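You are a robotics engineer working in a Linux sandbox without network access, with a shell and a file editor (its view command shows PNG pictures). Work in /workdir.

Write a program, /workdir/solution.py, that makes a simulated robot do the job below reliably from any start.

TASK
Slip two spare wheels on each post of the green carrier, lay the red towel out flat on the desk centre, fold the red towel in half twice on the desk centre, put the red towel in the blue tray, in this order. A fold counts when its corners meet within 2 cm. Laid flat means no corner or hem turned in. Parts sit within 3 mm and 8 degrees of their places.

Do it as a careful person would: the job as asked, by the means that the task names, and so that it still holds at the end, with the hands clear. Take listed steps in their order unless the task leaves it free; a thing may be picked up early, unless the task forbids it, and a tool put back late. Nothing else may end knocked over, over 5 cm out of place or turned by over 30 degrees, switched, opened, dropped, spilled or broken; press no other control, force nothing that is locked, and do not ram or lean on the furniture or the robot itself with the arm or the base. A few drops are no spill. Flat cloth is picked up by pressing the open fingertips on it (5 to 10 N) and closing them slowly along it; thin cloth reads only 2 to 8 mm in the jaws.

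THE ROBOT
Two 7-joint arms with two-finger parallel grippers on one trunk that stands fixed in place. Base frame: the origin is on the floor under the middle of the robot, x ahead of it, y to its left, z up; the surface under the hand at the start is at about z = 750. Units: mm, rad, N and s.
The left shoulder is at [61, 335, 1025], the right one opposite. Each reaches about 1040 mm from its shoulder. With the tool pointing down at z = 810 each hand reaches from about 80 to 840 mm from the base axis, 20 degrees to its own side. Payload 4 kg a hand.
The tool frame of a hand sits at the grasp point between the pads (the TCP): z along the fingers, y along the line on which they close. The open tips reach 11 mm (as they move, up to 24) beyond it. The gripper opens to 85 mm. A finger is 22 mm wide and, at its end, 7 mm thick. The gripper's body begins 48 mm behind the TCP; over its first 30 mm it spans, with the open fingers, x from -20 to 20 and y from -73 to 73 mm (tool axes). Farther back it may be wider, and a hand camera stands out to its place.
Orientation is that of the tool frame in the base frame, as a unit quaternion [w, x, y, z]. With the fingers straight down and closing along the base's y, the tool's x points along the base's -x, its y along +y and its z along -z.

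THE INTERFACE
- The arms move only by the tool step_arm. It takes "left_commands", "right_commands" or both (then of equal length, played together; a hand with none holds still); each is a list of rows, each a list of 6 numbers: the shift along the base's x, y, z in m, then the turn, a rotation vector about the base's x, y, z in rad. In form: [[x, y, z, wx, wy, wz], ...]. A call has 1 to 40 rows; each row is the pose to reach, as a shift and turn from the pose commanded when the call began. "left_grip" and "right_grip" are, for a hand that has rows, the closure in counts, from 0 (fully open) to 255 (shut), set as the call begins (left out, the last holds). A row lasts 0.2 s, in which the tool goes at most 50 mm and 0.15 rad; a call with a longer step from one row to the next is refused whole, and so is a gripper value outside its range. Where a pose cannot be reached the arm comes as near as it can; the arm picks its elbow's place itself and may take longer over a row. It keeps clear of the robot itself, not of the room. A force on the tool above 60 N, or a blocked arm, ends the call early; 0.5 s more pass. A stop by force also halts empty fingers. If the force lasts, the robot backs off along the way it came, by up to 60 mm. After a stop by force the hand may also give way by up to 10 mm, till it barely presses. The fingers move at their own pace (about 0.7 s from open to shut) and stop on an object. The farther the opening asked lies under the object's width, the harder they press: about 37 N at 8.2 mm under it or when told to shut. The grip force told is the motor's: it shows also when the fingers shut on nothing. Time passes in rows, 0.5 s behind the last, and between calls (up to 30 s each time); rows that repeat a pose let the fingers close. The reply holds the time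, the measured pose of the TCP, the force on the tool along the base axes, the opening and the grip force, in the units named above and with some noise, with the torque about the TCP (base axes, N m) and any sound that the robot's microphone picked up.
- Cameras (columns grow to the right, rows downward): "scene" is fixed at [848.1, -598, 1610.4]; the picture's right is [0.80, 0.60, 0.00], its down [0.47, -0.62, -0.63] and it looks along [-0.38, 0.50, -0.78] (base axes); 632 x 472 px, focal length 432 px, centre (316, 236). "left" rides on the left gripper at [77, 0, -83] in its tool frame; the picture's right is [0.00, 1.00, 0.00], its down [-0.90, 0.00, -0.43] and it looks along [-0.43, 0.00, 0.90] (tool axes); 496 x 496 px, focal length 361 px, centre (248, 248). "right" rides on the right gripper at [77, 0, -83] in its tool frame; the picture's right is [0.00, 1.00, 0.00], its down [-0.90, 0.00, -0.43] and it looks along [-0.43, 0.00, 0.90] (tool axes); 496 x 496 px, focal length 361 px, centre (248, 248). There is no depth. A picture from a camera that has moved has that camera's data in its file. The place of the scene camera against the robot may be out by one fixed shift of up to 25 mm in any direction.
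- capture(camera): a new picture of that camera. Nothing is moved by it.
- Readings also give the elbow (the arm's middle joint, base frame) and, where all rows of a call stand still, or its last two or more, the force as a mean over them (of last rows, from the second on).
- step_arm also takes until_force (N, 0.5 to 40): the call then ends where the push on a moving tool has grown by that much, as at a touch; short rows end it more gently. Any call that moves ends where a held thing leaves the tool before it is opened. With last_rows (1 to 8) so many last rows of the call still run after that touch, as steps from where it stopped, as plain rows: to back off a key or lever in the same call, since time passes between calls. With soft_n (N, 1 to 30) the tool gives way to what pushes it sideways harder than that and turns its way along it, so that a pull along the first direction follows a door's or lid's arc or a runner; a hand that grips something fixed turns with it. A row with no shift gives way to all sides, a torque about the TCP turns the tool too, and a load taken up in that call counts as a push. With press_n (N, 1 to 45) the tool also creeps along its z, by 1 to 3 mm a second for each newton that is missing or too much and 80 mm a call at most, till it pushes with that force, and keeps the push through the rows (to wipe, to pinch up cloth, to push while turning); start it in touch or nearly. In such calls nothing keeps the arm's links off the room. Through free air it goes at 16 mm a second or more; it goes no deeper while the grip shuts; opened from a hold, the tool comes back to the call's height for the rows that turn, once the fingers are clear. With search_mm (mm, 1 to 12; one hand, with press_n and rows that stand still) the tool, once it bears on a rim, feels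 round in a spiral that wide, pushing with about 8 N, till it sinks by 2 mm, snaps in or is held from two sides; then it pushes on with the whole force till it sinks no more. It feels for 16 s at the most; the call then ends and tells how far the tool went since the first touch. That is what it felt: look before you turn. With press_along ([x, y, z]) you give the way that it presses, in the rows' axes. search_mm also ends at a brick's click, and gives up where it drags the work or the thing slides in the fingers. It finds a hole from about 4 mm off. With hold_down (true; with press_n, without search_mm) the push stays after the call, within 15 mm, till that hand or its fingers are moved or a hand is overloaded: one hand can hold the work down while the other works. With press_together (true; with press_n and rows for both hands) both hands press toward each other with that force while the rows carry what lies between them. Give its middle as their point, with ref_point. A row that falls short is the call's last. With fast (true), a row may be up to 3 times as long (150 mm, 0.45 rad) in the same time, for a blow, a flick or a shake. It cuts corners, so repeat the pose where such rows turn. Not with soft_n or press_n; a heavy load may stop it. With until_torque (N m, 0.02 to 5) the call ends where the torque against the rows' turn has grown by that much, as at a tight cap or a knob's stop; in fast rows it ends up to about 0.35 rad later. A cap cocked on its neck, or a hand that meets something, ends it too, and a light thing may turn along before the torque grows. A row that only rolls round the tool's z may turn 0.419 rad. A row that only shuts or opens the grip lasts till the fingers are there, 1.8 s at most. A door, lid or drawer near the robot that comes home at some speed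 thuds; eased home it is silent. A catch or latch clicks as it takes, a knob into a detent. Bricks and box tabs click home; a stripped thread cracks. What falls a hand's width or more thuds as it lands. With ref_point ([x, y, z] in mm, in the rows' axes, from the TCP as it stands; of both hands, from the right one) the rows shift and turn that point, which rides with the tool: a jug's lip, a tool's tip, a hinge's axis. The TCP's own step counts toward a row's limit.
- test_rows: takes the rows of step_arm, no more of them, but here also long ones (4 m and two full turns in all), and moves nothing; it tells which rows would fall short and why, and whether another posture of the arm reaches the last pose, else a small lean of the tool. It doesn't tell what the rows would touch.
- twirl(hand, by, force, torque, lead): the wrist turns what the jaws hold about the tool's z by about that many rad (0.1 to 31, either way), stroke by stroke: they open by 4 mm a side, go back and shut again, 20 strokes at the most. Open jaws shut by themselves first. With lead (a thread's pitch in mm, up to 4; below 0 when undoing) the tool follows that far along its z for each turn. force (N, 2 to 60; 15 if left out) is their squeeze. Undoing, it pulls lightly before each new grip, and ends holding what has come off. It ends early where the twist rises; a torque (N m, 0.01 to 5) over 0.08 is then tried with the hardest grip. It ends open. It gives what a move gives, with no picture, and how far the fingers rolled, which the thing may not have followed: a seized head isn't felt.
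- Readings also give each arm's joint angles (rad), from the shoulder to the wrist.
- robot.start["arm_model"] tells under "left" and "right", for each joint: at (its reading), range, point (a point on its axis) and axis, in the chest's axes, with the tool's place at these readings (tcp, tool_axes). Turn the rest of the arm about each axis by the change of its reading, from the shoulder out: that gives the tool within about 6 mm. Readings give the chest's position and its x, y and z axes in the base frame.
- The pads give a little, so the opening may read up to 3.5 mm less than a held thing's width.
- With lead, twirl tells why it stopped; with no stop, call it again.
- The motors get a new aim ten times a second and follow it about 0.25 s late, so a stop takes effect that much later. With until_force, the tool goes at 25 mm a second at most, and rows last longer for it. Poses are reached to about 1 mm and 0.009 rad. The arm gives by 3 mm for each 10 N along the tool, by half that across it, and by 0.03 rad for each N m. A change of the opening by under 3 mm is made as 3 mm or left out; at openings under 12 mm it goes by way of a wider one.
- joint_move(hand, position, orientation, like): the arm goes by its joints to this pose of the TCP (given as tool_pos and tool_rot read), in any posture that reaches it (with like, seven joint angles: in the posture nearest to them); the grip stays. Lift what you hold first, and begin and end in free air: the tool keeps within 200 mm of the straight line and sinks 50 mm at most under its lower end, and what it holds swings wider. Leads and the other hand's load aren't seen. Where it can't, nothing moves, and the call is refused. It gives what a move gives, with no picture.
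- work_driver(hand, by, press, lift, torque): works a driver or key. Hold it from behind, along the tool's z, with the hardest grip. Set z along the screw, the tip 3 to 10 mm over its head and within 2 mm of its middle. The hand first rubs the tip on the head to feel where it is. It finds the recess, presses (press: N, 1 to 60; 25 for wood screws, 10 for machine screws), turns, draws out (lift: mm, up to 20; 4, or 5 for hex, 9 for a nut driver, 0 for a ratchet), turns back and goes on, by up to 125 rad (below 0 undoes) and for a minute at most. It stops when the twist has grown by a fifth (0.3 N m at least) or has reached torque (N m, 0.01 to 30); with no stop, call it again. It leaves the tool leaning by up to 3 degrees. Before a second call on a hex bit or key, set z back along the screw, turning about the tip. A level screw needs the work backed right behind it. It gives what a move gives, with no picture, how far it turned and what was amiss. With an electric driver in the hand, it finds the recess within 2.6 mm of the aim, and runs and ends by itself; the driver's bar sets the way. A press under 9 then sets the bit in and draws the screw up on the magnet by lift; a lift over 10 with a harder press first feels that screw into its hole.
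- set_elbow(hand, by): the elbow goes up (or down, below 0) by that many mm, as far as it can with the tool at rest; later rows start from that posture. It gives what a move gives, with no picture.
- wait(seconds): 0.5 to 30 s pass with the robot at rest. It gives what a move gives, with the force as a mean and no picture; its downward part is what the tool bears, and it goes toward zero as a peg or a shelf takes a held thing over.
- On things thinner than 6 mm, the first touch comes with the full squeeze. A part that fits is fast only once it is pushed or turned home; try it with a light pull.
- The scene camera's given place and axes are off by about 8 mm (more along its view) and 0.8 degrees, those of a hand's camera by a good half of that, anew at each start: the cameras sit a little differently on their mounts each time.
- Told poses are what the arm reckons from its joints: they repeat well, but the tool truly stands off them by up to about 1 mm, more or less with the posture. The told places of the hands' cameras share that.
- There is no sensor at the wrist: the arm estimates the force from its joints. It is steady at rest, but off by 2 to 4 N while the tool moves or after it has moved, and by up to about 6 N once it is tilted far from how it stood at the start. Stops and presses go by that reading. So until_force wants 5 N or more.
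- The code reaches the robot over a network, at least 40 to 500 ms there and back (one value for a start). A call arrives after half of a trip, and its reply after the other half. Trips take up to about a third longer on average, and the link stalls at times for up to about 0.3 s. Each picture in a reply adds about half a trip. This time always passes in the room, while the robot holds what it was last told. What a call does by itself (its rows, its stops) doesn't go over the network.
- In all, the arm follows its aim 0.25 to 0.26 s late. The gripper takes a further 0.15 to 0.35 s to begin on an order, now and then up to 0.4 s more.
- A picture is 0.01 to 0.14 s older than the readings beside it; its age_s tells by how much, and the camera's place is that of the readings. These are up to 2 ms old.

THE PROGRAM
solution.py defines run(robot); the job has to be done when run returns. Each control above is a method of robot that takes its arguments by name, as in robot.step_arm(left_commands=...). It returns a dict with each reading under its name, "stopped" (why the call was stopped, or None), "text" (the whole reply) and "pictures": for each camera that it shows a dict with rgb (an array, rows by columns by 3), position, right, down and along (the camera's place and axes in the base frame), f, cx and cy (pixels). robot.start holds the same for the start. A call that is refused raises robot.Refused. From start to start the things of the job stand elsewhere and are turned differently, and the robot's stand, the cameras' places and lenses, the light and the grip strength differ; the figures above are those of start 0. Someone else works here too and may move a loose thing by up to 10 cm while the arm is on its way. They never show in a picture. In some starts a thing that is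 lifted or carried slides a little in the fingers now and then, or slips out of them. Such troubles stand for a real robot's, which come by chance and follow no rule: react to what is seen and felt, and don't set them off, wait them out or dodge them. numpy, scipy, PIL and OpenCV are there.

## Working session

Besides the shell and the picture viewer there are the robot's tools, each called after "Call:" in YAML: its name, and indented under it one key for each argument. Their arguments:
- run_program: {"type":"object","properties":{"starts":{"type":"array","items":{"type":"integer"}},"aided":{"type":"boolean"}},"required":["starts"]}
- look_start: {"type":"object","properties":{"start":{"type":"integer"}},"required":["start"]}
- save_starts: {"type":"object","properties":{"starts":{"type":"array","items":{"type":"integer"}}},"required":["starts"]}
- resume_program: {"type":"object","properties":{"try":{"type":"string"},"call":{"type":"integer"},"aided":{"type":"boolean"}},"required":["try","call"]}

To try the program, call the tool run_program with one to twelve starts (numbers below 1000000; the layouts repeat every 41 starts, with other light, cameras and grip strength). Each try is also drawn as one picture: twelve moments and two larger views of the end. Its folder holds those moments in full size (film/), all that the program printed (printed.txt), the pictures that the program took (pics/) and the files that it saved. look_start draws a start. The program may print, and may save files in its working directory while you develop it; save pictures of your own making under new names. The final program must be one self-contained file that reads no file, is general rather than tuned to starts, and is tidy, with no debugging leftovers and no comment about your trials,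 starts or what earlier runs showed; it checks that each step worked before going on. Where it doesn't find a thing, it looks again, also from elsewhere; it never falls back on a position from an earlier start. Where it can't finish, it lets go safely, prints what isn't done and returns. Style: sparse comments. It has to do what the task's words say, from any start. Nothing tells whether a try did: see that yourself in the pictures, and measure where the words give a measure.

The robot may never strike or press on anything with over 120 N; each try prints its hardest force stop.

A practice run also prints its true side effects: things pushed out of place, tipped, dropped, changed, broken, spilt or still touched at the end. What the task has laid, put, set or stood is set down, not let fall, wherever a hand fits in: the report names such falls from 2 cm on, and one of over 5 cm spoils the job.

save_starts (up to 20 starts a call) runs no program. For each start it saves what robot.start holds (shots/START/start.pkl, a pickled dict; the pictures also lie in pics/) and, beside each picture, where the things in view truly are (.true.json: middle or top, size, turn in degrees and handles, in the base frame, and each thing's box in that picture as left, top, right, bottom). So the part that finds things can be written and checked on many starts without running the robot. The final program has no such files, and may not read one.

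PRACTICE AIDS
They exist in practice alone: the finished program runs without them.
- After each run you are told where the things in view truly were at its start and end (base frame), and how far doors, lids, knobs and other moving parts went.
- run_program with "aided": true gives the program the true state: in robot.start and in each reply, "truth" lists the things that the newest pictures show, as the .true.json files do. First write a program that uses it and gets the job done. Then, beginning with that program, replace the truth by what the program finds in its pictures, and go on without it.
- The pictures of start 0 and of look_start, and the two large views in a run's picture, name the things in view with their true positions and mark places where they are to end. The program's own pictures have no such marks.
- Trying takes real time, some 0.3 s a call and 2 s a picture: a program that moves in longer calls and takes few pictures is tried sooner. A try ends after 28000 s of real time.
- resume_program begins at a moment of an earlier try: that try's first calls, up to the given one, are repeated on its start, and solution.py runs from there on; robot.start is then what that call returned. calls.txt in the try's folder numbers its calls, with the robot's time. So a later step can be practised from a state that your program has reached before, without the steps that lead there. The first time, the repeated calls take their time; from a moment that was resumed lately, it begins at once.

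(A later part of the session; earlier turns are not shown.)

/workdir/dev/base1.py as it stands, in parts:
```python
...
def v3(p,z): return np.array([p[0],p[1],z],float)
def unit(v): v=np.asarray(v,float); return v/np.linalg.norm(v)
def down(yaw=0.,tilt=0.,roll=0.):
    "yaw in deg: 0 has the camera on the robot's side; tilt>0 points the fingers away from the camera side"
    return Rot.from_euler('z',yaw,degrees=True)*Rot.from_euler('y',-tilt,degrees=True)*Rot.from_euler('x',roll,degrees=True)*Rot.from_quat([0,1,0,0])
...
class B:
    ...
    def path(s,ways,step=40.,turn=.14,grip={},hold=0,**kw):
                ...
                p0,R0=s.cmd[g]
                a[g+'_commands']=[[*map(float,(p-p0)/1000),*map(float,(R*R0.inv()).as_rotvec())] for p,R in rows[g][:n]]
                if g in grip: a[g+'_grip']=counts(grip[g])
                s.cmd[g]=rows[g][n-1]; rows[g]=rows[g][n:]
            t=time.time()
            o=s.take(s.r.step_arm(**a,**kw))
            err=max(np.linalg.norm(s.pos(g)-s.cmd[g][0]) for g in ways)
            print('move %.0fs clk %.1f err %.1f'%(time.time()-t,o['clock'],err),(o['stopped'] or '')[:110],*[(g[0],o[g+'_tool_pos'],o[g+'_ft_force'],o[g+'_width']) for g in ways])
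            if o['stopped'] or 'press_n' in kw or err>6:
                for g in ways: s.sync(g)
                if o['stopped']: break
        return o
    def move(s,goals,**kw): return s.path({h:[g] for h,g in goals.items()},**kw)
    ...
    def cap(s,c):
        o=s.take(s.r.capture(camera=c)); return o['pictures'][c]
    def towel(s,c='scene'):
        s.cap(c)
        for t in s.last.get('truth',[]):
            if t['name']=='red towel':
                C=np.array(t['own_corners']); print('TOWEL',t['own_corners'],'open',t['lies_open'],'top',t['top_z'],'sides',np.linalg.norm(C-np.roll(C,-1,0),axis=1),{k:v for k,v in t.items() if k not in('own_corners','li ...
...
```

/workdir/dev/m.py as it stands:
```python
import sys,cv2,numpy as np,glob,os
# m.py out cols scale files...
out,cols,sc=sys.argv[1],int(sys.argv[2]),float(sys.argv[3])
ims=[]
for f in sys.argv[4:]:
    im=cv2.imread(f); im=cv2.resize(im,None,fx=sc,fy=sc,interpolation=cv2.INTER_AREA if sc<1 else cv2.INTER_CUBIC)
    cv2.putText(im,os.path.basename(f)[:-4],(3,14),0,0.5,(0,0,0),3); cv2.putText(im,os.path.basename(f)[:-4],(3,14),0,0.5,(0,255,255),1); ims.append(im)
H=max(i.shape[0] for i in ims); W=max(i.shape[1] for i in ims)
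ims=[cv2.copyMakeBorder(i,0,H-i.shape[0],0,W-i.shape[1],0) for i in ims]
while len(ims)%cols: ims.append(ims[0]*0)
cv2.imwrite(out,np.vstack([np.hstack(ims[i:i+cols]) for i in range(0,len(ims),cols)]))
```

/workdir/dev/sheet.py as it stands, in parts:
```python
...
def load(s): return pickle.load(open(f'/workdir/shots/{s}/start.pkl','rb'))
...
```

Call:
run_program:
  starts: [2]
  aided: true

```text
start 2: the program ran to its end; ended at 20 s after 19 calls; force stops 0; side effects: none; picture: runs/005_start2/film.png
truly, at the start (base frame, mm): green wheel carrier middle [679.0, -324.0, 789.0], turned -80.0 degrees; white-rimmed spare wheel middle [535.0, -349.0, 768.0], turned 3.0 degrees; white-rimmed spare wheel middle [528.0, -427.0, 768.0], turned 77.0 degrees; white-rimmed spare wheel middle [598.0, -295.0, 768.0], turned -80.0 degrees; white-rimmed spare wheel middle [612.0, -378.0, 768.0], turned -80.0 degrees; red towel middle [638.0, 28.0, 769.0], its own corners [[626.0, 72.0, 753.0], [529.0, -14.0, 759.0], [742.0, -64.0, 753.0], [630.0, 166.0, 753.0]], 29% lying open; desk centre top [665.0, -40.0, 750.0], turned -90.0 degrees; pit tray top [595.0, 316.0, 754.0], turned -91.0 degrees; small plywood board middle [605.0, -337.0, 753.0], turned -80.0 degrees
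truly, at the end (base frame, mm): green wheel carrier middle [679.0, -324.0, 789.0], turned -80.0 degrees; white-rimmed spare wheel middle [535.0, -349.0, 768.0], turned 3.0 degrees; white-rimmed spare wheel middle [528.0, -427.0, 768.0], turned 77.0 degrees; white-rimmed spare wheel middle [598.0, -295.0, 768.0], turned -80.0 degrees; white-rimmed spare wheel middle [612.0, -378.0, 768.0], turned -80.0 degrees; red towel middle [638.0, 28.0, 769.0], its own corners [[626.0, 72.0, 753.0], [529.0, -14.0, 759.0], [742.0, -64.0, 753.0], [630.0, 166.0, 753.0]], 29% lying open; desk centre top [665.0, -40.0, 750.0], turned -90.0 degrees; pit tray top [595.0, 316.0, 754.0], turned -91.0 degrees; small plywood board middle [605.0, -337.0, 753.0], turned -80.0 degrees; blue tray middle [595.0, 316.0, 765.0], turned -91.0 degrees; small screwdriver middle [835.0, 314.0, 758.0], turned 7.0 degrees
truly, parts that move: right suspension arm turns from 0 (shut) to 22 (open) degrees: -0 at the start, -0 to -0 on the way, -0 at the end
TOWEL [[626.0, 72.0, 753.0], [529.0, -14.0, 759.0], [742.0, -64.0, 753.0], [630.0, 166.0, 753.0]] open 0.29 top 829.0 sides [129.8 218.9 255.8  94.1] {'centre': [638.0, 28.0, 769.0]}
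[-0.4  0.9] [-0.9 -0.4]
move 3s clk 4.3 err 39.4  ('l', [626.5, 139.7, 861.8], [0.3, -0.7, 0.7], 38.2) ('r', [692.3, -78.9, 879.3], [-0.5, 0.0, 0.0], 38.2)
move 1s clk 5.3 err 98.0  ('l', [626.2, 139.8, 836.5], [-0.7, -0.7, 1.6], 38.2) ('r', [694.1, -77.4, 873.9], [-1.2, 1.0, -0.2], 38.2)
move 1s clk 7.0 err 16.5  ('l', [626.0, 139.8, 826.4], [0.7, 0.0, 1.1], 38.2) ('r', [694.1, -78.1, 857.4], [0.2, 1.4, -1.3], 38.2)
move 2s clk 9.5 err 19.6  ('l', [625.8, 139.8, 817.2], [0.1, -0.8, 0.8], 0.0) ('r', [694.4, -78.0, 837.8], [0.2, 0.1, -1.5], 0.0)
move 1s clk 11.2 err 55.2  ('l', [625.5, 139.6, 884.0], [1.2, 0.5, -0.8], 0.0) ('r', [695.1, -78.8, 882.6], [-0.8, 1.4, -0.4], 0.0)
TOWEL [[626.0, 72.0, 753.0], [529.0, -14.0, 759.0], [742.0, -64.0, 753.0], [630.0, 166.0, 753.0]] open 0.29 top 829.0 sides [129.8 218.9 255.8  94.1] {'centre': [638.0, 28.0, 769.0]}
move 4s clk 14.1 err 1.2  ('l', [600.6, 79.9, 1099.3], [-1.2, -0.3, -0.4], 0.0) ('r', [599.3, -160.9, 1099.7], [-0.1, 1.2, -1.4], 0.0)
TOWEL [[626.0, 72.0, 753.0], [529.0, -14.0, 759.0], [742.0, -64.0, 753.0], [630.0, 166.0, 753.0]] open 0.29 top 829.0 sides [129.8 218.9 255.8  94.1] {'centre': [638.0, 28.0, 769.0]}
move 2s clk 16.2 err 1.1  ('l', [600.4, 90.4, 1099.8], [-1.0, -1.2, 0.3], 0.0) ('r', [599.5, -170.8, 1099.5], [0.0, 0.3, -0.8], 0.0)
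TOWEL [[626.0, 72.0, 753.0], [529.0, -14.0, 759.0], [742.0, -64.0, 753.0], [630.0, 166.0, 753.0]] open 0.29 top 829.0 sides [129.8 218.9 255.8  94.1] {'centre': [638.0, 28.0, 769.0]}
move 1s clk 17.7 err 0.7  ('l', [600.2, 100.5, 1099.6], [-0.9, -1.1, 0.7], 0.0) ('r', [599.6, -180.1, 1099.8], [-0.6, 1.3, -1.9], 0.0)
TOWEL [[626.0, 72.0, 753.0], [529.0, -14.0, 759.0], [742.0, -64.0, 753.0], [630.0, 166.0, 753.0]] open 0.29 top 829.0 sides [129.8 218.9 255.8  94.1] {'centre': [638.0, 28.0, 769.0]}
move 1s clk 19.4 err 1.0  ('l', [600.5, 109.9, 1099.1], [-1.3, -1.0, 1.1], 0.0) ('r', [599.6, -190.1, 1099.6], [-0.5, 0.9, -0.8], 0.0)
TOWEL [[626.0, 72.0, 753.0], [529.0, -14.0, 759.0], [742.0, -64.0, 753.0], [630.0, 166.0, 753.0]] open 0.29 top 829.0 sides [129.8 218.9 255.8  94.1] {'centre': [638.0, 28.0, 769.0]}
```

```bash
cd /workdir; sed -i "s/^            if o\['stopped'\] or 'press_n' in kw or err>6:/            if err>6 and 'press_n' not in kw and not o['stopped']: print('   SHORT',[l for l in o['text'].split('\\\\n') if not l.startswith(('left_','right_','chest','clock'))],[(o[g+'_joint angles'],o[g+'_elbow']) for g in ways])\n&/" dev/base1.py; grep -n SHORT dev/base1.py
cat > dev/e2.py <<'E'
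def run(robot):
    b=B(robot)
    C=b.towel()
    e=unit((C[3]-C[2])[:2]); n=np.array([-e[1],e[0]])
    pr=C[2][:2]+e*22+n*15; pl=C[3][:2]-e*22+n*15
    yaw=np.degrees(np.arctan2(e[1],e[0]))-90
    b.move({'left':(v3(pl,860),down(yaw,0)),'right':(v3(pr,860),down(yaw,10))},grip={'left':36,'right':36})
    b.cap('scene')
    print(robot.test_rows(right_commands=[[.02,.02,-.02,0,0,0]])['text'])
    print(robot.test_rows(left_commands=[[0,0,-.08,0,0,0]])['text'])
    b.move({'left':([500,350,900],down())})
    b.move({'right':(v3(pr,860),down(yaw,10))})
    b.move({'right':([500,-100,900],down())})
    for d in (300,250,200,170,140,110):
        b.move({'left':([500,-100+d,900],down())})
E
cat dev/base1.py dev/e2.py > solution.py
```

```text
50:            if err>6 and 'press_n' not in kw and not o['stopped']: print('   SHORT',[l for l in o['text'].split('\n') if not l.startswith(('left_','right_','chest','clock'))],[(o[g+'_joint angles'],o[g+'_elbow']) for g in ways])
```

Call:
run_program:
  starts: [2]
  aided: true

```text
start 2: the program ran to its end; ended at 16 s after 14 calls; force stops 0; side effects: none; picture: runs/006_start2/film.png
truly, at the start (base frame, mm): green wheel carrier middle [679.0, -324.0, 789.0], turned -80.0 degrees; white-rimmed spare wheel middle [535.0, -349.0, 768.0], turned 3.0 degrees; white-rimmed spare wheel middle [528.0, -427.0, 768.0], turned 77.0 degrees; white-rimmed spare wheel middle [598.0, -295.0, 768.0], turned -80.0 degrees; white-rimmed spare wheel middle [612.0, -378.0, 768.0], turned -80.0 degrees; red towel middle [638.0, 28.0, 769.0], its own corners [[626.0, 72.0, 753.0], [529.0, -14.0, 759.0], [742.0, -64.0, 753.0], [630.0, 166.0, 753.0]], 29% lying open; desk centre top [665.0, -40.0, 750.0],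 turned -90.0 degrees; pit tray top [595.0, 316.0, 754.0], turned -91.0 degrees; small plywood board middle [605.0, -337.0, 753.0], turned -80.0 degrees
truly, at the end (base frame, mm): green wheel carrier middle [679.0, -324.0, 789.0], turned -80.0 degrees; white-rimmed spare wheel middle [535.0, -349.0, 768.0], turned 3.0 degrees; white-rimmed spare wheel middle [528.0, -427.0, 768.0], turned 77.0 degrees; white-rimmed spare wheel middle [598.0, -295.0, 768.0], turned -80.0 degrees; white-rimmed spare wheel middle [612.0, -378.0, 768.0], turned -80.0 degrees; red towel middle [638.0, 28.0, 769.0], its own corners [[626.0, 72.0, 753.0], [529.0, -14.0, 759.0], [742.0, -64.0, 753.0], [630.0, 166.0, 753.0]], 29% lying open; desk centre top [665.0, -40.0, 750.0], turned -90.0 degrees; pit tray top [595.0, 316.0, 754.0], turned -91.0 degrees; small plywood board middle [605.0, -337.0, 753.0], turned -80.0 degrees; blue tray middle [595.0, 316.0, 765.0], turned -91.0 degrees; 2 mm black hex key middle [900.0, 75.0, 751.0], turned -102.0 degrees; small screwdriver middle [835.0, 314.0, 758.0], turned 7.0 degrees
TOWEL [[626.0, 72.0, 753.0], [529.0, -14.0, 759.0], [742.0, -64.0, 753.0], [630.0, 166.0, 753.0]] open 0.29 top 829.0 sides [129.8 218.9 255.8  94.1] {'centre': [638.0, 28.0, 769.0]}
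move 2s clk 3.9 err 44.6  ('l', [605.4, 130.6, 875.4], [-2.2, -0.6, 0.2], 38.2) ('r', [691.7, -79.2, 881.0], [-0.9, -0.6, -0.2], 38.2)
   SHORT ['right hand out of reach, approached as far as the arm can: row 11 (row 11: joint 1 at its end (1 is at the shoulder); short by 6.0 mm and 0.017 rad)', "left joints allow a turn about the tool's z of: [1.222, -6.109]", "right joints allow a turn about the tool's z of: [5.585, -0.349]"] [([0.361, 0.785, 0.024, 1.236, -0.017, 1.121, 2.393], [340.8, 229.9, 1322.0]), ([3.06, -1.307, 1.585, 1.004, 1.415, 1.56, 2.62], [463.9, -351.0, 1140.1])]
right hand would fall short: row 1 (row 1: joint 1 at its end (1 is at the shoulder); short by 34.0 mm and 0.0 rad; another posture of the arm reaches the last pose)
every row is in reach
move 1s clk 6.7 err 1.2  ('l', [498.9, 349.8, 900.3], [0.5, 0.2, -0.2], 38.2)
move 1s clk 7.6 err 43.7  ('r', [693.1, -79.4, 880.7], [-0.4, -0.2, -1.0], 38.2)
   SHORT ['right hand out of reach, approached as far as the arm can: row 1 (row 1: joint 1 at its end (1 is at the shoulder); short by 21.0 mm and 0.017 rad)', "right joints allow a turn about the tool's z of: [5.585, -0.349]"] [([3.061, -1.309, 1.587, 0.997, 1.415, 1.56, 2.625], [463.9, -351.0, 1140.1])]
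move 1s clk 9.4 err 0.5  ('r', [499.5, -99.8, 899.9], [0.3, -0.7, -1.0], 38.2)
move 1s clk 10.9 err 0.5  ('l', [499.7, 199.6, 900.1], [0.5, 0.9, 0.3], 38.2)
move 1s clk 12.0 err 0.6  ('l', [499.5, 150.0, 900.4], [-0.7, -0.7, -0.4], 38.2)
move 1s clk 13.1 err 0.7  ('l', [500.6, 99.8, 899.8], [0.5, -0.3, -0.2], 38.2)
move 1s clk 14.0 err 0.6  ('l', [500.1, 69.6, 899.6], [-0.2, -0.3, -0.4], 38.2)
move 1s clk 14.9 err 0.4  ('l', [500.2, 40.3, 900.1], [0.2, -0.5, 1.2], 38.2)
move 1s clk 15.8 err 11.9  ('l', [503.3, 21.4, 899.0], [0.2, 18.6, 1.6], 37.4)
   SHORT ["left joints allow a turn about the tool's z of: [1.222, -6.283]"] [([0.377, 0.7, -0.387, 1.389, 0.258, 1.087, 2.337], [312.1, 236.0, 1347.9])]
```

```bash
cd /workdir; python3 - <<'E'
import pickle,numpy as np
np.set_printoptions(precision=2,suppress=True,linewidth=200)
for s in range(40):
    d=pickle.load(open(f'shots/{s}/start.pkl','rb'))
    print(s,np.array(d['left_joint angles']),np.array(d['right_joint angles']),np.array(d['left_tool_rot']),np.array(d['right_tool_rot']),np.round(d['left_tool_pos']),np.round(d['right_tool_pos']))
E
```

```text
0 [ 0.25  0.62 -0.47  1.11  0.27  1.47  2.47] [ 0.43  0.46  1.04  1.52 -0.4   1.39 -2.51] [-0.  0.  1.  0.] [ 0.  0.  1. -0.] [ 538.   77. 1028.] [ 489. -436. 1033.]
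1 [ 0.04  0.28 -0.52  1.48  0.14  1.42  2.57] [-0.23  0.48 -0.81  1.36  0.34  1.45  2.57] [ 0. -0.  1. -0.] [0. 0. 1. 0.] [ 431.  159. 1076.] [ 503. -206. 1054.]
2 [ 0.67  0.31 -0.12  1.48  0.04  1.35  2.35] [ 2.08 -0.68  1.34  1.62  0.66  1.67  2.41] [0. 0. 1. 0.] [0. 0. 1. 0.] [ 375.   30. 1047.] [ 426. -338. 1083.]
3 [ 0.65  0.74  0.06  0.71 -0.04  1.68  2.53] [ 0.76  0.37  1.42  1.52 -0.37  1.56 -2.48] [0. 0. 1. 0.] [ 0.  0.  1. -0.] [ 544.  -22. 1061.] [ 435. -417. 1100.]
4 [ 0.5   0.67 -0.13  0.74  0.08  1.74  2.55] [ 2.11 -0.68  1.37  1.65  0.67  1.64  2.4 ] [-0.  0.  1.  0.] [0. 0. 1. 0.] [ 542.   30. 1099.] [ 431. -332. 1070.]
5 [ 0.95  0.41  0.18  1.4  -0.07  1.34  2.37] [-0.74  0.09  0.57  1.63 -0.05  1.43 -1.83] [0. 0. 1. 0.] [0. 0. 1. 0.] [ 375.  -21. 1029.] [ 171. -662. 1090.]
6 [-0.22  0.48 -0.81  1.36  0.35  1.45  2.57] [-0.59  0.57 -1.25  1.53  0.55  1.44  2.46] [-0.  0.  1.  0.] [0. 0. 1. 0.] [ 503.  204. 1054.] [ 477. -261. 1033.]
7 [ 0.11  0.32 -0.52  1.4   0.15  1.46  2.52] [-0.61  0.6  -1.36  1.45  0.58  1.55  2.42] [0. 0. 1. 0.] [0. 0. 1. 0.] [ 439.  136. 1083.] [ 478. -260. 1063.]
8 [ 0.4   0.63 -0.29  0.87  0.17  1.66  2.52] [-0.82  0.49 -1.42  1.44  0.48  1.62  2.59] [0. 0. 1. 0.] [-0.  0.  1.  0.] [ 540.   53. 1084.] [ 448. -308. 1106.]
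9 [ 0.68  0.33 -0.12  1.47  0.04  1.35  2.34] [ 0.45  0.53  1.07  1.44 -0.46  1.45 -2.52] [0. 0. 1. 0.] [0. 0. 1. 0.] [ 375.   24. 1046.] [ 516. -419. 1035.]
10 [ 0.25  0.37 -0.44  1.29  0.15  1.51  2.47] [-0.75  0.56 -1.41  1.52  0.56  1.52  2.48] [0. 0. 1. 0.] [0. 0. 1. 0.] [ 449.   99. 1091.] [ 459. -291. 1063.]
11 [-0.15  0.26 -0.73  1.43  0.18  1.52  2.57] [-0.53  0.5  -1.14  1.45  0.45  1.48  2.54] [-0.  0.  1.  0.] [ 0. -0.  1.  0.] [ 423.  178. 1107.] [ 480. -253. 1062.]
12 [-0.15  0.32 -0.8   1.42  0.23  1.5   2.5 ] [-0.23  0.3  -0.87  1.43  0.22  1.52  2.52] [0. 0. 1. 0.] [ 0. -0.  1.  0.] [ 431.  162. 1095.] [ 424. -176. 1105.]
13 [ 0.23  0.36 -0.43  1.32  0.15  1.5   2.49] [-0.74  0.59 -1.46  1.47  0.58  1.59  2.46] [0. 0. 1. 0.] [0. 0. 1. 0.] [ 448.  106. 1089.] [ 460. -288. 1080.]
14 [ 0.29  0.67 -0.54  0.94  0.32  1.61  2.42] [ 0.49  0.38  0.96  1.51 -0.31  1.42 -2.66] [ 0.  0.  1. -0.] [0. 0. 1. 0.] [ 541.   49. 1061.] [ 484. -398. 1054.]
15 [-0.03  0.3  -0.62  1.54  0.17  1.36  2.54] [-0.39  0.53 -1.05  1.39  0.45  1.48  2.5 ] [0. 0. 1. 0.] [ 0. -0.  1.  0.] [ 430.  161. 1055.] [ 495. -223. 1058.]
16 [-0.2   0.32 -0.85  1.48  0.24  1.45  2.49] [-0.19  0.53 -0.84  1.34  0.38  1.44  2.51] [ 0. -0.  1. -0.] [0. 0. 1. 0.] [ 428.  169. 1080.] [ 510. -187. 1043.]
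17 [ 0.08  0.31 -0.56  1.31  0.17  1.56  2.52] [-0.34  0.24 -0.89  1.41  0.19  1.57  2.6 ] [ 0. -0.  1.  0.] [0. 0. 1. 0.] [ 439.  138. 1115.] [ 415. -200. 1128.]
18 [-0.05  0.21 -0.55  1.38  0.11  1.58  2.65] [-0.56  0.37 -1.26  1.55  0.36  1.48  2.42] [0. 0. 1. 0.] [0. 0. 1. 0.] [ 420.  187. 1130.] [ 412. -206. 1083.]
19 [ 0.36  0.39 -0.34  1.18  0.13  1.59  2.47] [-0.87  0.53 -1.49  1.48  0.53  1.61  2.55] [0. 0. 1. 0.] [0. 0. 1. 0.] [ 453.   77. 1112.] [ 442. -315. 1096.]
20 [ 0.59  0.36 -0.32  1.25  0.11  1.55  2.25] [ 0.34  0.44  0.94  1.54 -0.36  1.34 -2.5 ] [0. 0. 1. 0.] [ 0. -0.  1.  0.] [ 376.    4. 1104.] [ 485. -453. 1021.]
21 [ 0.09  0.55 -0.55  1.26  0.28  1.4   2.53] [ 2.1  -0.67  1.36  1.62  0.65  1.66  2.41] [0. 0. 1. 0.] [0. 0. 1. 0.] [ 527.  134. 1026.] [ 429. -334. 1082.]
22 [-0.11  0.49 -0.66  1.4   0.3   1.35  2.58] [-0.76  0.59 -1.49  1.47  0.59  1.61  2.46] [0. 0. 1. 0.] [-0.  0.  1.  0.] [ 510.  190. 1022.] [ 457. -293. 1084.]
23 [ 0.21  0.41 -0.5   1.43  0.2   1.35  2.42] [-0.84  0.55 -1.53  1.44  0.56  1.66  2.52] [0. 0. 1. 0.] [0. 0. 1. 0.] [ 451.   94. 1034.] [ 446. -311. 1108.]
24 [ 0.48  0.73 -0.32  0.68  0.21  1.76  2.46] [ 0.37  0.46  0.97  1.53 -0.38  1.36 -2.5 ] [0. 0. 1. 0.] [0. 0. 1. 0.] [ 543.    4. 1091.] [ 491. -448. 1022.]
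25 [ 0.28  0.37 -0.39  1.32  0.14  1.47  2.48] [-0.61  0.6  -1.35  1.46  0.58  1.54  2.43] [0. 0. 1. 0.] [0. 0. 1. 0.] [ 450.   96. 1077.] [ 478. -259. 1061.]
26 [ 0.7   0.84  0.01  0.63 -0.01  1.67  2.45] [-1.06  0.42  0.3   1.42 -0.13  1.32 -1.77] [0. 0. 1. 0.] [0. 0. 1. 0.] [ 538.  -73. 1028.] [ 208. -781. 1021.]
27 [-0.01  0.27 -0.56  1.51  0.14  1.41  2.59] [-0.76  0.59 -1.38  1.62  0.58  1.42  2.46] [0. 0. 1. 0.] [0. 0. 1. 0.] [ 428.  168. 1071.] [ 457. -295. 1025.]
28 [ 0.49  0.74 -0.33  0.75  0.22  1.68  2.43] [ 0.44  0.37  0.9   1.61 -0.3   1.31 -2.64] [0. 0. 1. 0.] [0. 0. 1. 0.] [ 543.   -5. 1062.] [ 475. -410. 1022.]
29 [ 0.72  0.23  0.02  1.33 -0.    1.59  2.44] [ 0.27  0.52  1.    1.36 -0.43  1.49 -2.43] [0. 0. 1. 0.] [0. 0. 1. 0.] [ 371.   63. 1131.] [ 510. -481. 1050.]
30 [ 0.3   0.4  -0.4   1.33  0.15  1.44  2.46] [-0.69  0.46 -1.21  1.51  0.43  1.47  2.61] [-0.  0.  1.  0.] [ 0.  0.  1. -0.] [ 452.   85. 1063.] [ 461. -289. 1068.]
31 [ 0.49  0.73 -0.32  0.74  0.22  1.69  2.44] [ 2.09 -0.65  1.39  1.65  0.64  1.61  2.44] [0. 0. 1. 0.] [0. 0. 1. 0.] [ 544.   -3. 1068.] [ 429. -335. 1071.]
32 [ 0.33  0.39 -0.35  1.27  0.13  1.5   2.47] [ 0.69  0.41  1.33  1.39 -0.39  1.64 -2.55] [0. 0. 1. 0.] [0. 0. 1. 0.] [ 452.   84. 1086.] [ 463. -400. 1120.]
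33 [ 0.46  0.66 -0.23  0.85  0.14  1.64  2.51] [-0.75  0.54 -1.37  1.54  0.53  1.49  2.51] [0. 0. 1. 0.] [-0.  0.  1.  0.] [ 542.   32. 1071.] [ 457. -293. 1057.]
34 [-0.22  0.31 -0.88  1.35  0.23  1.59  2.5 ] [-0.34  0.51 -0.99  1.36  0.42  1.49  2.52] [ 0.  0.  1. -0.] [0. 0. 1. 0.] [ 427.  171. 1127.] [ 498. -217. 1063.]
35 [ 0.23  0.37 -0.43  1.41  0.15  1.39  2.48] [-0.7   0.32 -1.33  1.56  0.31  1.51  2.5 ] [0. 0. 1. 0.] [0. 0. 1. 0.] [ 448.  104. 1052.] [ 399. -228. 1099.]
36 [-0.16  0.39 -0.57  1.45  0.21  1.36  2.72] [-0.66  0.33 -1.32  1.52  0.32  1.54  2.49] [0. 0. 1. 0.] [0. 0. 1. 0.] [ 493.  229. 1042.] [ 403. -222. 1108.]
37 [ 0.06  0.36 -0.62  1.46  0.21  1.38  2.46] [-0.79  0.43 -1.58  1.51  0.43  1.63  2.38] [0. 0. 1. 0.] [0. 0. 1. 0.] [ 442.  128. 1053.] [ 394. -238. 1122.]
38 [-0.04  0.36 -0.76  1.39  0.24  1.48  2.44] [ 2.12 -0.6   1.41  1.51  0.59  1.71  2.48] [ 0.  0.  1. -0.] [-0.  0.  1.  0.] [ 439.  135. 1085.] [ 434. -328. 1114.]
39 [-0.42  0.61 -1.2   1.4   0.56  1.5   2.4 ] [-0.33  0.54 -0.96  1.45  0.45  1.38  2.49] [ 0. -0.  1. -0.] [0. 0. 1. 0.] [ 498.  218. 1045.] [ 500. -213. 1021.]
```

```bash
cd /workdir; cat > dev/base1.py <<'E'
import time, pickle
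import numpy as np, cv2
from scipy.spatial.transform import Rotation as Rot, Slerp
np.set_printoptions(precision=1,suppress=True,linewidth=200)
Z=np.array([0,0,1.])
LR=('left','right')
SH={'left':np.array([61,335,1025.]),'right':np.array([61,-335,1025.])}
DOWN=Rot.from_quat([0,1,0,0])
def v3(p,z): return np.array([p[0],p[1],z],float)
def unit(v): v=np.asarray(v,float); return v/np.linalg.norm(v)
def down(yaw=180.,tilt=0.,roll=0.):
    "yaw in deg: 180 has the camera on the far side; tilt>0 points the fingers to the camera side"
    return Rot.from_euler('z',yaw,degrees=True)*Rot.from_euler('y',tilt,degrees=True)*Rot.from_euler('x',roll,degrees=True)*DOWN
def split(h,p,R):
    z=R.apply(Z); ax=np.cross(-Z,z); n=np.linalg.norm(ax)
    lean=ax/n*np.arctan2(n,-z[2]) if n>1e-9 else np.zeros(3)
    yaw=(Rot.from_rotvec(-lean)*R*DOWN.inv()).as_rotvec()[2]
    w=p-310*z-SH[h]; a=np.arctan2(w[1],w[0])
    return lean,a+(yaw-a)%(2*np.pi)
def join(lean,yaw): return Rot.from_rotvec(lean)*Rot.from_rotvec(Z*yaw)*DOWN
def reach(h,p,R): return np.linalg.norm(np.array(p)-310*R.apply(Z)-SH[h])
def counts(w): return int(np.clip(round(np.interp(w,[0,45.6,85.2],[228,120,0])),0,255)) if w>0 else 255
class B:
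    def __init__(s,robot):
        s.r=robot; s.last=dict(robot.start); s.cmd={}
        for h in LR: s.sync(h)
    def sync(s,h): s.cmd[h]=(s.pos(h),s.rot(h))
    def take(s,o):
        s.last.update(o); return o
    def pos(s,h): return np.array(s.last[h+'_tool_pos'],float)
    def rot(s,h):
        q=s.last[h+'_tool_rot']; return Rot.from_quat([q[1],q[2],q[3],q[0]])
    def path(s,ways,step=40.,turn=.135,grip={},hold=0,**kw):
        "ways: hand -> list of (pos, rot); the lists are of equal length"
        rows={h:[] for h in ways}; at={h:s.cmd[h] for h in ways}
        for i in range(len(next(iter(ways.values())))):
            D={}; n=1
            for h in ways:
                p,R=ways[h][i]; p0,R0=at[h]
                p=p0 if p is None else np.array(p,float); R=R0 if R is None else R
                l0,y0=split(h,p0,R0); l1,y1=split(h,p,R)
                if abs(y1-y0)>5.7: y1-=np.sign(y1-y0)*2*np.pi
                D[h]=(p-p0,l0,l1-l0,y0,y1-y0); n=max(n,int(np.ceil(np.linalg.norm(p-p0)/step-1e-6)),int(np.ceil((np.linalg.norm(l1-l0)+abs(y1-y0))/turn-1e-6)))
            for h,(d,l0,dl,y0,dy) in D.items():
                p0,R0=at[h]
                rows[h]+=[(p0+d*k/n,join(l0+dl*k/n,y0+dy*k/n)) for k in range(1,n+1)]; at[h]=rows[h][-1]
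        for h in ways: rows[h]+=[rows[h][-1]]*hold
        while len(rows[h]):
            a={}; n=min(40,len(rows[h]))
            for g in ways:
                p0,R0=s.cmd[g]
                while max(np.linalg.norm((R*R0.inv()).as_rotvec()) for p,R in rows[g][:n])>2.9: n-=1
            for g in ways:
                p0,R0=s.cmd[g]
                a[g+'_commands']=[[*map(float,(p-p0)/1000),*map(float,(R*R0.inv()).as_rotvec())] for p,R in rows[g][:n]]
                if g in grip: a[g+'_grip']=counts(grip[g])
                s.cmd[g]=rows[g][n-1]; rows[g]=rows[g][n:]
            t=time.time()
            o=s.take(s.r.step_arm(**a,**kw))
            err=max(np.linalg.norm(s.pos(g)-s.cmd[g][0]) for g in ways)
            print('move %.0fs clk %.1f err %.1f'%(time.time()-t,o['clock'],err),(o['stopped'] or '')[:110],*[(g[0],o[g+'_tool_pos'],o[g+'_ft_force'],o[g+'_width']) for g in ways])
            if err>6 and 'press_n' not in kw and not o['stopped']: print('   SHORT',[l for l in o['text'].split('\n') if not l.startswith(('left_','right_','chest','clock'))],[(o[g+'_joint angles'],o[g+'_elbow']) for g in ways])
            if o['stopped'] or 'press_n' in kw or err>6:
                for g in ways: s.sync(g)
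                if o['stopped']: break
        return o
    def move(s,goals,**kw): return s.path({h:[g] for h,g in goals.items()},**kw)
    def by(s,goals,**kw): return s.move({h:(s.cmd[h][0]+g,None) for h,g in goals.items()},**kw)
    def grip(s,g,**kw): return s.move({h:(None,None) for h in g},grip=g,**kw)
    def jm(s,h,p,R):
        p=np.array(p,float); w=p-310*R.apply(Z)-SH[h]; a=np.arctan2(w[1],w[0]); sg=-1 if h=='left' else 1
        like=[sg*a,.6,0,1.4,0,1.2,sg*-(split(h,p,R)[1]-a-np.pi)]
        q=R.as_quat(); o=s.take(s.r.joint_move(hand=h,position=list(map(float,p)),orientation=[float(q[i]) for i in (3,0,1,2)],like=list(map(float,like)))); s.sync(h)
        print('jm',h,o['clock'],o[h+'_tool_pos'],o[h+'_joint angles'],np.round(like,2).tolist(),o['stopped']); return o
    def cap(s,c):
        o=s.take(s.r.capture(camera=c)); return o['pictures'][c]
    def towel(s,c='scene'):
        s.cap(c)
        for t in s.last.get('truth',[]):
            if t['name']=='red towel':
                C=np.array(t['own_corners']); print('TOWEL',t['own_corners'],'open',t['lies_open'],'top',t['top_z'],'sides',np.linalg.norm(C-np.roll(C,-1,0),axis=1),{k:v for k,v in t.items() if k not in('own_corners','lies_open','top_z','name','box','corners')}); return C
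def tip(w): return np.interp(w,[0,20,45,65,85],[24,23.5,21,17,11])
def pinch(b,G,w=36,force=7.,z=750,high=90):
    "G: hand -> (xy, R)"
    def tcp(p,R,zz): return v3(p,zz)-R.apply(Z)*tip(w)+Z*11*abs(R.apply([1,0,0])[2])
    b.move({h:(tcp(p,R,z+high),R) for h,(p,R) in G.items()},grip={h:w for h in G})
    b.move({h:(tcp(p,R,z+8),R) for h,(p,R) in G.items()})
    b.move({h:(None,None) for h in G},press_n=force,hold=4,press_along=[0,0,-1])
    b.move({h:(None,None) for h in G},press_n=force,hold=5,press_along=[0,0,-1],grip={h:0 for h in G})
E
cat > dev/e2.py <<'E'
def run(robot):
    b=B(robot)
    b.jm('left',[480,200,1050],down()); b.jm('right',[480,-250,1050],down())
    C=b.towel()
    e=unit((C[3]-C[2])[:2]); n=np.array([-e[1],e[0]])
    pr=C[2][:2]+e*22+n*15; pl=C[3][:2]-e*22+n*15
    yaw=np.degrees(np.arctan2(e[1],e[0]))+90
    pinch(b,{'left':(pl,down(yaw,0)),'right':(pr,down(yaw,10))})
    b.cap('left'); b.cap('right')
    b.by({h:[0,0,100] for h in LR})
    b.towel()
    b.move({'left':([600,80,1100],down(180,20)),'right':([600,-160,1100],down(180,20))},step=30)
    b.towel(); b.cap('left'); b.cap('right')
    for k in range(3):
        b.move({'left':([600,90+10*k,1100],None),'right':([600,-170-10*k,1100],None)},hold=2)
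        b.towel()
E
cat dev/base1.py dev/e2.py > solution.py
```

```text
(no output)
```

Call:
run_program:
  starts: [2]
  aided: true

```text
start 2: the program ran to its end; ended at 36 s after 21 calls; force stops 0; side effects: pit towel is still touched; picture: runs/007_start2/film.png
truly, at the start (base frame, mm): green wheel carrier middle [679.0, -324.0, 789.0], turned -80.0 degrees; white-rimmed spare wheel middle [535.0, -349.0, 768.0], turned 3.0 degrees; white-rimmed spare wheel middle [528.0, -427.0, 768.0], turned 77.0 degrees; white-rimmed spare wheel middle [598.0, -295.0, 768.0], turned -80.0 degrees; white-rimmed spare wheel middle [612.0, -378.0, 768.0], turned -80.0 degrees; red towel middle [638.0, 28.0, 769.0], its own corners [[626.0, 72.0, 753.0], [529.0, -14.0, 759.0], [742.0, -64.0, 753.0], [630.0, 166.0, 753.0]], 29% lying open; desk centre top [665.0, -40.0, 750.0], turned -90.0 degrees; pit tray top [595.0, 316.0, 754.0], turned -91.0 degrees; small plywood board middle [605.0, -337.0, 753.0], turned -80.0 degrees
truly, at the end (base frame, mm): green wheel carrier middle [679.0, -324.0, 789.0], turned -80.0 degrees; white-rimmed spare wheel middle [535.0, -349.0, 768.0], turned 3.0 degrees; white-rimmed spare wheel middle [528.0, -427.0, 768.0], turned 77.0 degrees; white-rimmed spare wheel middle [598.0, -295.0, 768.0], turned -80.0 degrees; white-rimmed spare wheel middle [612.0, -378.0, 768.0], turned -80.0 degrees; red towel middle [630.0, 120.0, 863.0], its own corners [[486.0, 171.0, 753.0], [667.0, 44.0, 753.0], [654.0, -27.0, 880.0], [630.0, 136.0, 1068.0]], 22% lying open; desk centre top [665.0, -40.0, 750.0], turned -90.0 degrees; pit tray top [595.0, 316.0, 754.0], turned -91.0 degrees; small plywood board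 middle [605.0, -337.0, 753.0], turned -80.0 degrees; blue tray middle [595.0, 316.0, 765.0], turned -91.0 degrees; small screwdriver middle [835.0, 314.0, 758.0], turned 7.0 degrees; wheel nut middle [765.0, -465.0, 780.0], turned -70.0 degrees
truly, parts that move: right suspension arm turns from 0 (shut) to 22 (open) degrees: -0 at the start, -0 to -0 on the way, -0 at the end
1.5, 0.2, -1.6], 3.6)
   SHORT ["left joints allow a turn about the tool's z of: [4.363, -2.793]", "right joints allow a turn about the tool's z of: [3.491, -3.316]"] [([0.552, 0.85, 0.483, 1.173, -0.386, 1.206, -0.524], [334.0, 168.8, 1299.9]), ([0.396, 0.995, 0.016, 0.826, -0.035, 1.148, 0.073], [388.1, -198.9, 1254.1])]
TOWEL [[620.0, 75.0, 753.0], [535.0, -22.0, 757.0], [729.0, -54.0, 842.0], [637.0, 156.0, 842.0]] open 0.27 top 861.0 sides [129.  214.2 229.3 121.5] {'centre': [640.0, 23.0, 786.0]}
move 7s clk 30.4 err 2.0  ('l', [599.5, 78.1, 1099.9], [-0.8, -4.1, 0.0], 3.6) ('r', [600.6, -158.8, 1099.6], [-0.3, 3.7, -1.8], 3.6)
TOWEL [[588.0, 77.0, 756.0], [524.0, -191.0, 754.0], [617.0, -165.0, 1073.0], [628.0, 85.0, 1072.0]] open 0.2 top 1097.0 sides [275.5 333.3 250.2 318.6] {'centre': [597.0, -55.0, 925.0]}
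move 3s clk 32.5 err 7.2  ('l', [598.4, 83.1, 1101.0], [-1.6, -9.5, 0.2], 4.0) ('r', [599.3, -164.3, 1101.2], [0.9, 8.0, -1.4], 3.6)
   SHORT ["left joints allow a turn about the tool's z of: [3.665, -3.142]", "right joints allow a turn about the tool's z of: [3.491, -3.665]"] [([0.808, 0.468, 0.515, 1.176, -0.108, 1.22, -0.347], [197.1, 194.9, 1398.9]), ([0.48, 0.361, 0.183, 1.297, 0.044, 1.152, -0.335], [194.9, -266.0, 1418.0])]
TOWEL [[587.0, 77.0, 755.0], [523.0, -191.0, 753.0], [617.0, -168.0, 1075.0], [628.0, 90.0, 1073.0]] open 0.2 top 1096.0 sides [275.5 336.2 258.2 320.9] {'centre': [594.0, -55.0, 926.0]}
move 3s clk 34.1 err 9.4  ('l', [598.0, 90.8, 1099.7], [-2.5, -20.3, -0.7], 4.7) ('r', [599.3, -171.4, 1100.3], [0.4, 19.7, -1.1], 4.3)
   SHORT ["left joints allow a turn about the tool's z of: [3.665, -3.316]", "right joints allow a turn about the tool's z of: [3.491, -3.665]"] [([0.787, 0.449, 0.504, 1.206, -0.122, 1.197, -0.311], [195.0, 202.8, 1402.0]), ([0.452, 0.351, 0.176, 1.316, 0.021, 1.134, -0.3], [192.9, -271.1, 1419.9])]
TOWEL [[586.0, 76.0, 755.0], [524.0, -192.0, 753.0], [617.0, -171.0, 1078.0], [628.0, 94.0, 1072.0]] open 0.2 top 1093.0 sides [275.1 338.7 265.3 320.3] {'centre': [591.0, -55.0, 927.0]}
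move 3s clk 35.5 err 17.3 stopped in row 3 (right hand): the held thing left the tool; the commanded pose is now the measured one ('l', [604.2, 126.8, 1099.4], [-1.0, -0.8, 1.1], 2.9) ('r', [601.4, -204.0, 1099.3], [-1.1, 0.5, -0.6], 0.0)
TOWEL [[492.0, 184.0, 756.0], [667.0, 44.0, 753.0], [612.0, 30.0, 851.0], [632.0, 133.0, 1068.0]] open 0.21 top 1087.0 sides [224.1 113.2 241.  345.8] {'centre': [632.0, 131.0, 862.0]}
```

```bash
cd /workdir; R=runs/007_start2; cat $R/printed.txt | cut -c1-260 | head -12; cat $R/calls.txt | tr '\n' ';'; python3 dev/m.py v/a.png 3 1 $(ls $R/pics/*.png | tail -n +5)
```

```text
jm left 8.0 [480.1, 200.0, 1049.9] [0.634, 0.332, 0.478, 1.473, -0.155, 1.374, -0.147] [0.31, 0.6, 0.0, 1.4, 0.0, 1.2, 0.31] None
jm right 16.2 [480.4, -250.3, 1049.8] [0.3, 0.291, 0.154, 1.501, -0.04, 1.354, -0.14] [0.2, 0.6, 0.0, 1.4, 0.0, 1.2, 0.2] None
TOWEL [[626.0, 72.0, 753.0], [529.0, -14.0, 759.0], [742.0, -64.0, 753.0], [630.0, 166.0, 753.0]] open 0.29 top 829.0 sides [129.8 218.9 255.8  94.1] {'centre': [638.0, 28.0, 769.0]}
move 2s clk 18.9 err 1.8  ('l', [626.8, 140.1, 862.1], [-0.8, 0.3, 0.4], 38.2) ('r', [715.3, -51.6, 865.0], [0.2, -0.4, 0.9], 37.1)
move 2s clk 20.4 err 1.2  ('l', [626.5, 139.5, 781.0], [-0.5, 0.6, 3.2], 38.2) ('r', [715.0, -51.9, 781.9], [-1.3, 1.9, -0.6], 37.1)
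move 4s clk 22.1 err 3.9  ('l', [626.9, 138.7, 779.5], [-0.1, 0.7, 6.5], 38.5) ('r', [715.8, -52.0, 777.6], [-1.3, 1.1, 5.7], 37.1)
move 10s clk 25.6 err 2.0  ('l', [627.1, 139.0, 780.7], [-0.2, -0.8, 7.2], 3.6) ('r', [716.6, -50.2, 778.1], [-1.8, 0.7, 7.1], 4.0)
move 4s clk 27.4 err 7.5  ('l', [625.4, 139.6, 876.4], [0.6, 0.0, -0.2], 3.2) ('r', [714.5, -52.6, 871.3], [-1.5, 0.2, -1.6], 3.6)
   SHORT ["left joints allow a turn about the tool's z of: [4.363, -2.793]", "right joints allow a turn about the tool's z of: [3.491, -3.316]"] [([0.552, 0.85, 0.483, 1.173, -0.386, 1.206, -0.524], [334.0, 168.8, 1299.9]), ([0.396, 0.995, 0.016, 0.826, -0.035
TOWEL [[620.0, 75.0, 753.0], [535.0, -22.0, 757.0], [729.0, -54.0, 842.0], [637.0, 156.0, 842.0]] open 0.27 top 861.0 sides [129.  214.2 229.3 121.5] {'centre': [640.0, 23.0, 786.0]}
move 7s clk 30.4 err 2.0  ('l', [599.5, 78.1, 1099.9], [-0.8, -4.1, 0.0], 3.6) ('r', [600.6, -158.8, 1099.6], [-0.3, 3.7, -1.8], 3.6)
TOWEL [[588.0, 77.0, 756.0], [524.0, -191.0, 754.0], [617.0, -165.0, 1073.0], [628.0, 85.0, 1072.0]] open 0.2 top 1097.0 sides [275.5 333.3 250.2 318.6] {'centre': [597.0, -55.0, 925.0]}
1 8.0 s joint_move;2 16.2 s joint_move;3 16.4 s capture;4 18.9 s step_arm;5 20.4 s step_arm;6 22.1 s step_arm;7 25.6 s step_arm;8 25.8 s capture;9 26.0 s capture;10 27.4 s step_arm;11 27.6 s capture;12 30.4 s step_arm;13 30.6 s capture;14 30.9 s capture;15 31.2 s capture;16 32.5 s step_arm;17 32.7 s capture;18 34.1 s step_arm;19 34.3 s capture;20 35.5 s step_arm;21 35.6 s capture;
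```

View /workdir/v/a.png

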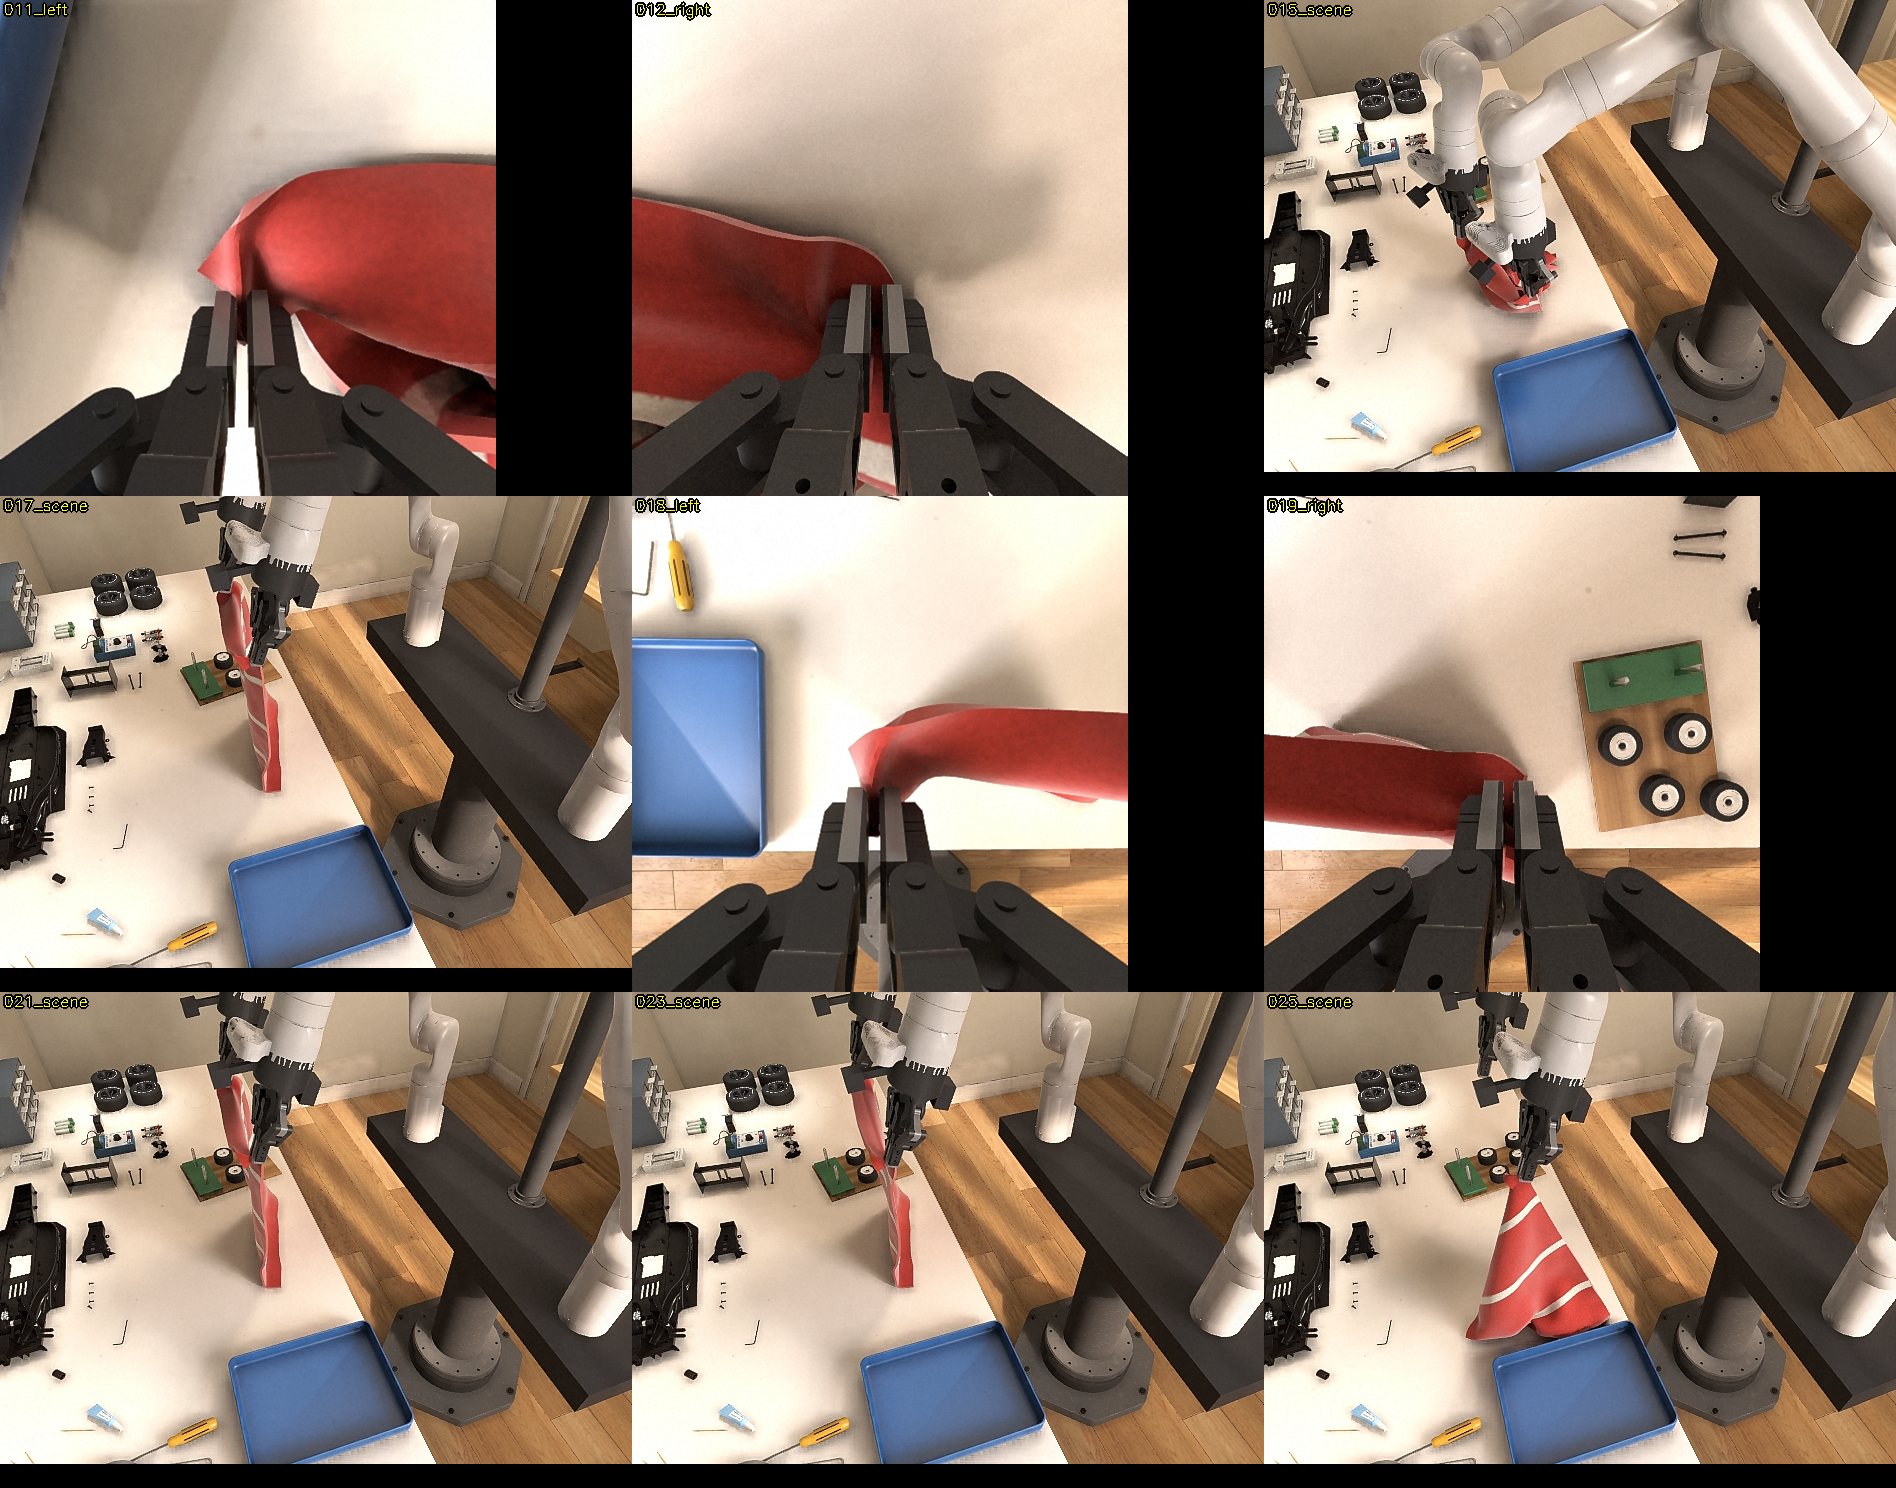

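```bash
cd /workdir; cat > dev/e3.py <<'E'
def run(robot):
    b=B(robot)
    def both(x,z,t): return {'left':([x,76,z],down(180,t)),'right':([x,-156,z],down(180,t))}
    b.move(both(620,1140,35)); b.towel()
    b.move(both(830,1140,60)); b.towel()
    b.move(both(800,1060,50)); b.towel()
    b.move(both(700,960,35),step=25); b.towel()
    b.move(both(600,860,15),step=25); b.towel()
    b.move(both(500,785,0),step=25); b.towel()
    b.grip({'left':40,'right':40}); b.towel()
    b.by({h:[-20,0,60] for h in LR})
    b.move({'left':([450,330,1050],down()),'right':([600,-40,1100],down(180,25))},grip={'left':85,'right':85}); b.towel(); b.cap('right')
    b.move({'right':([600,-40,1200],down(180,30))}); b.cap('right')
E
cat dev/base1.py dev/e3.py > solution.py
```

```text
(no output)
```

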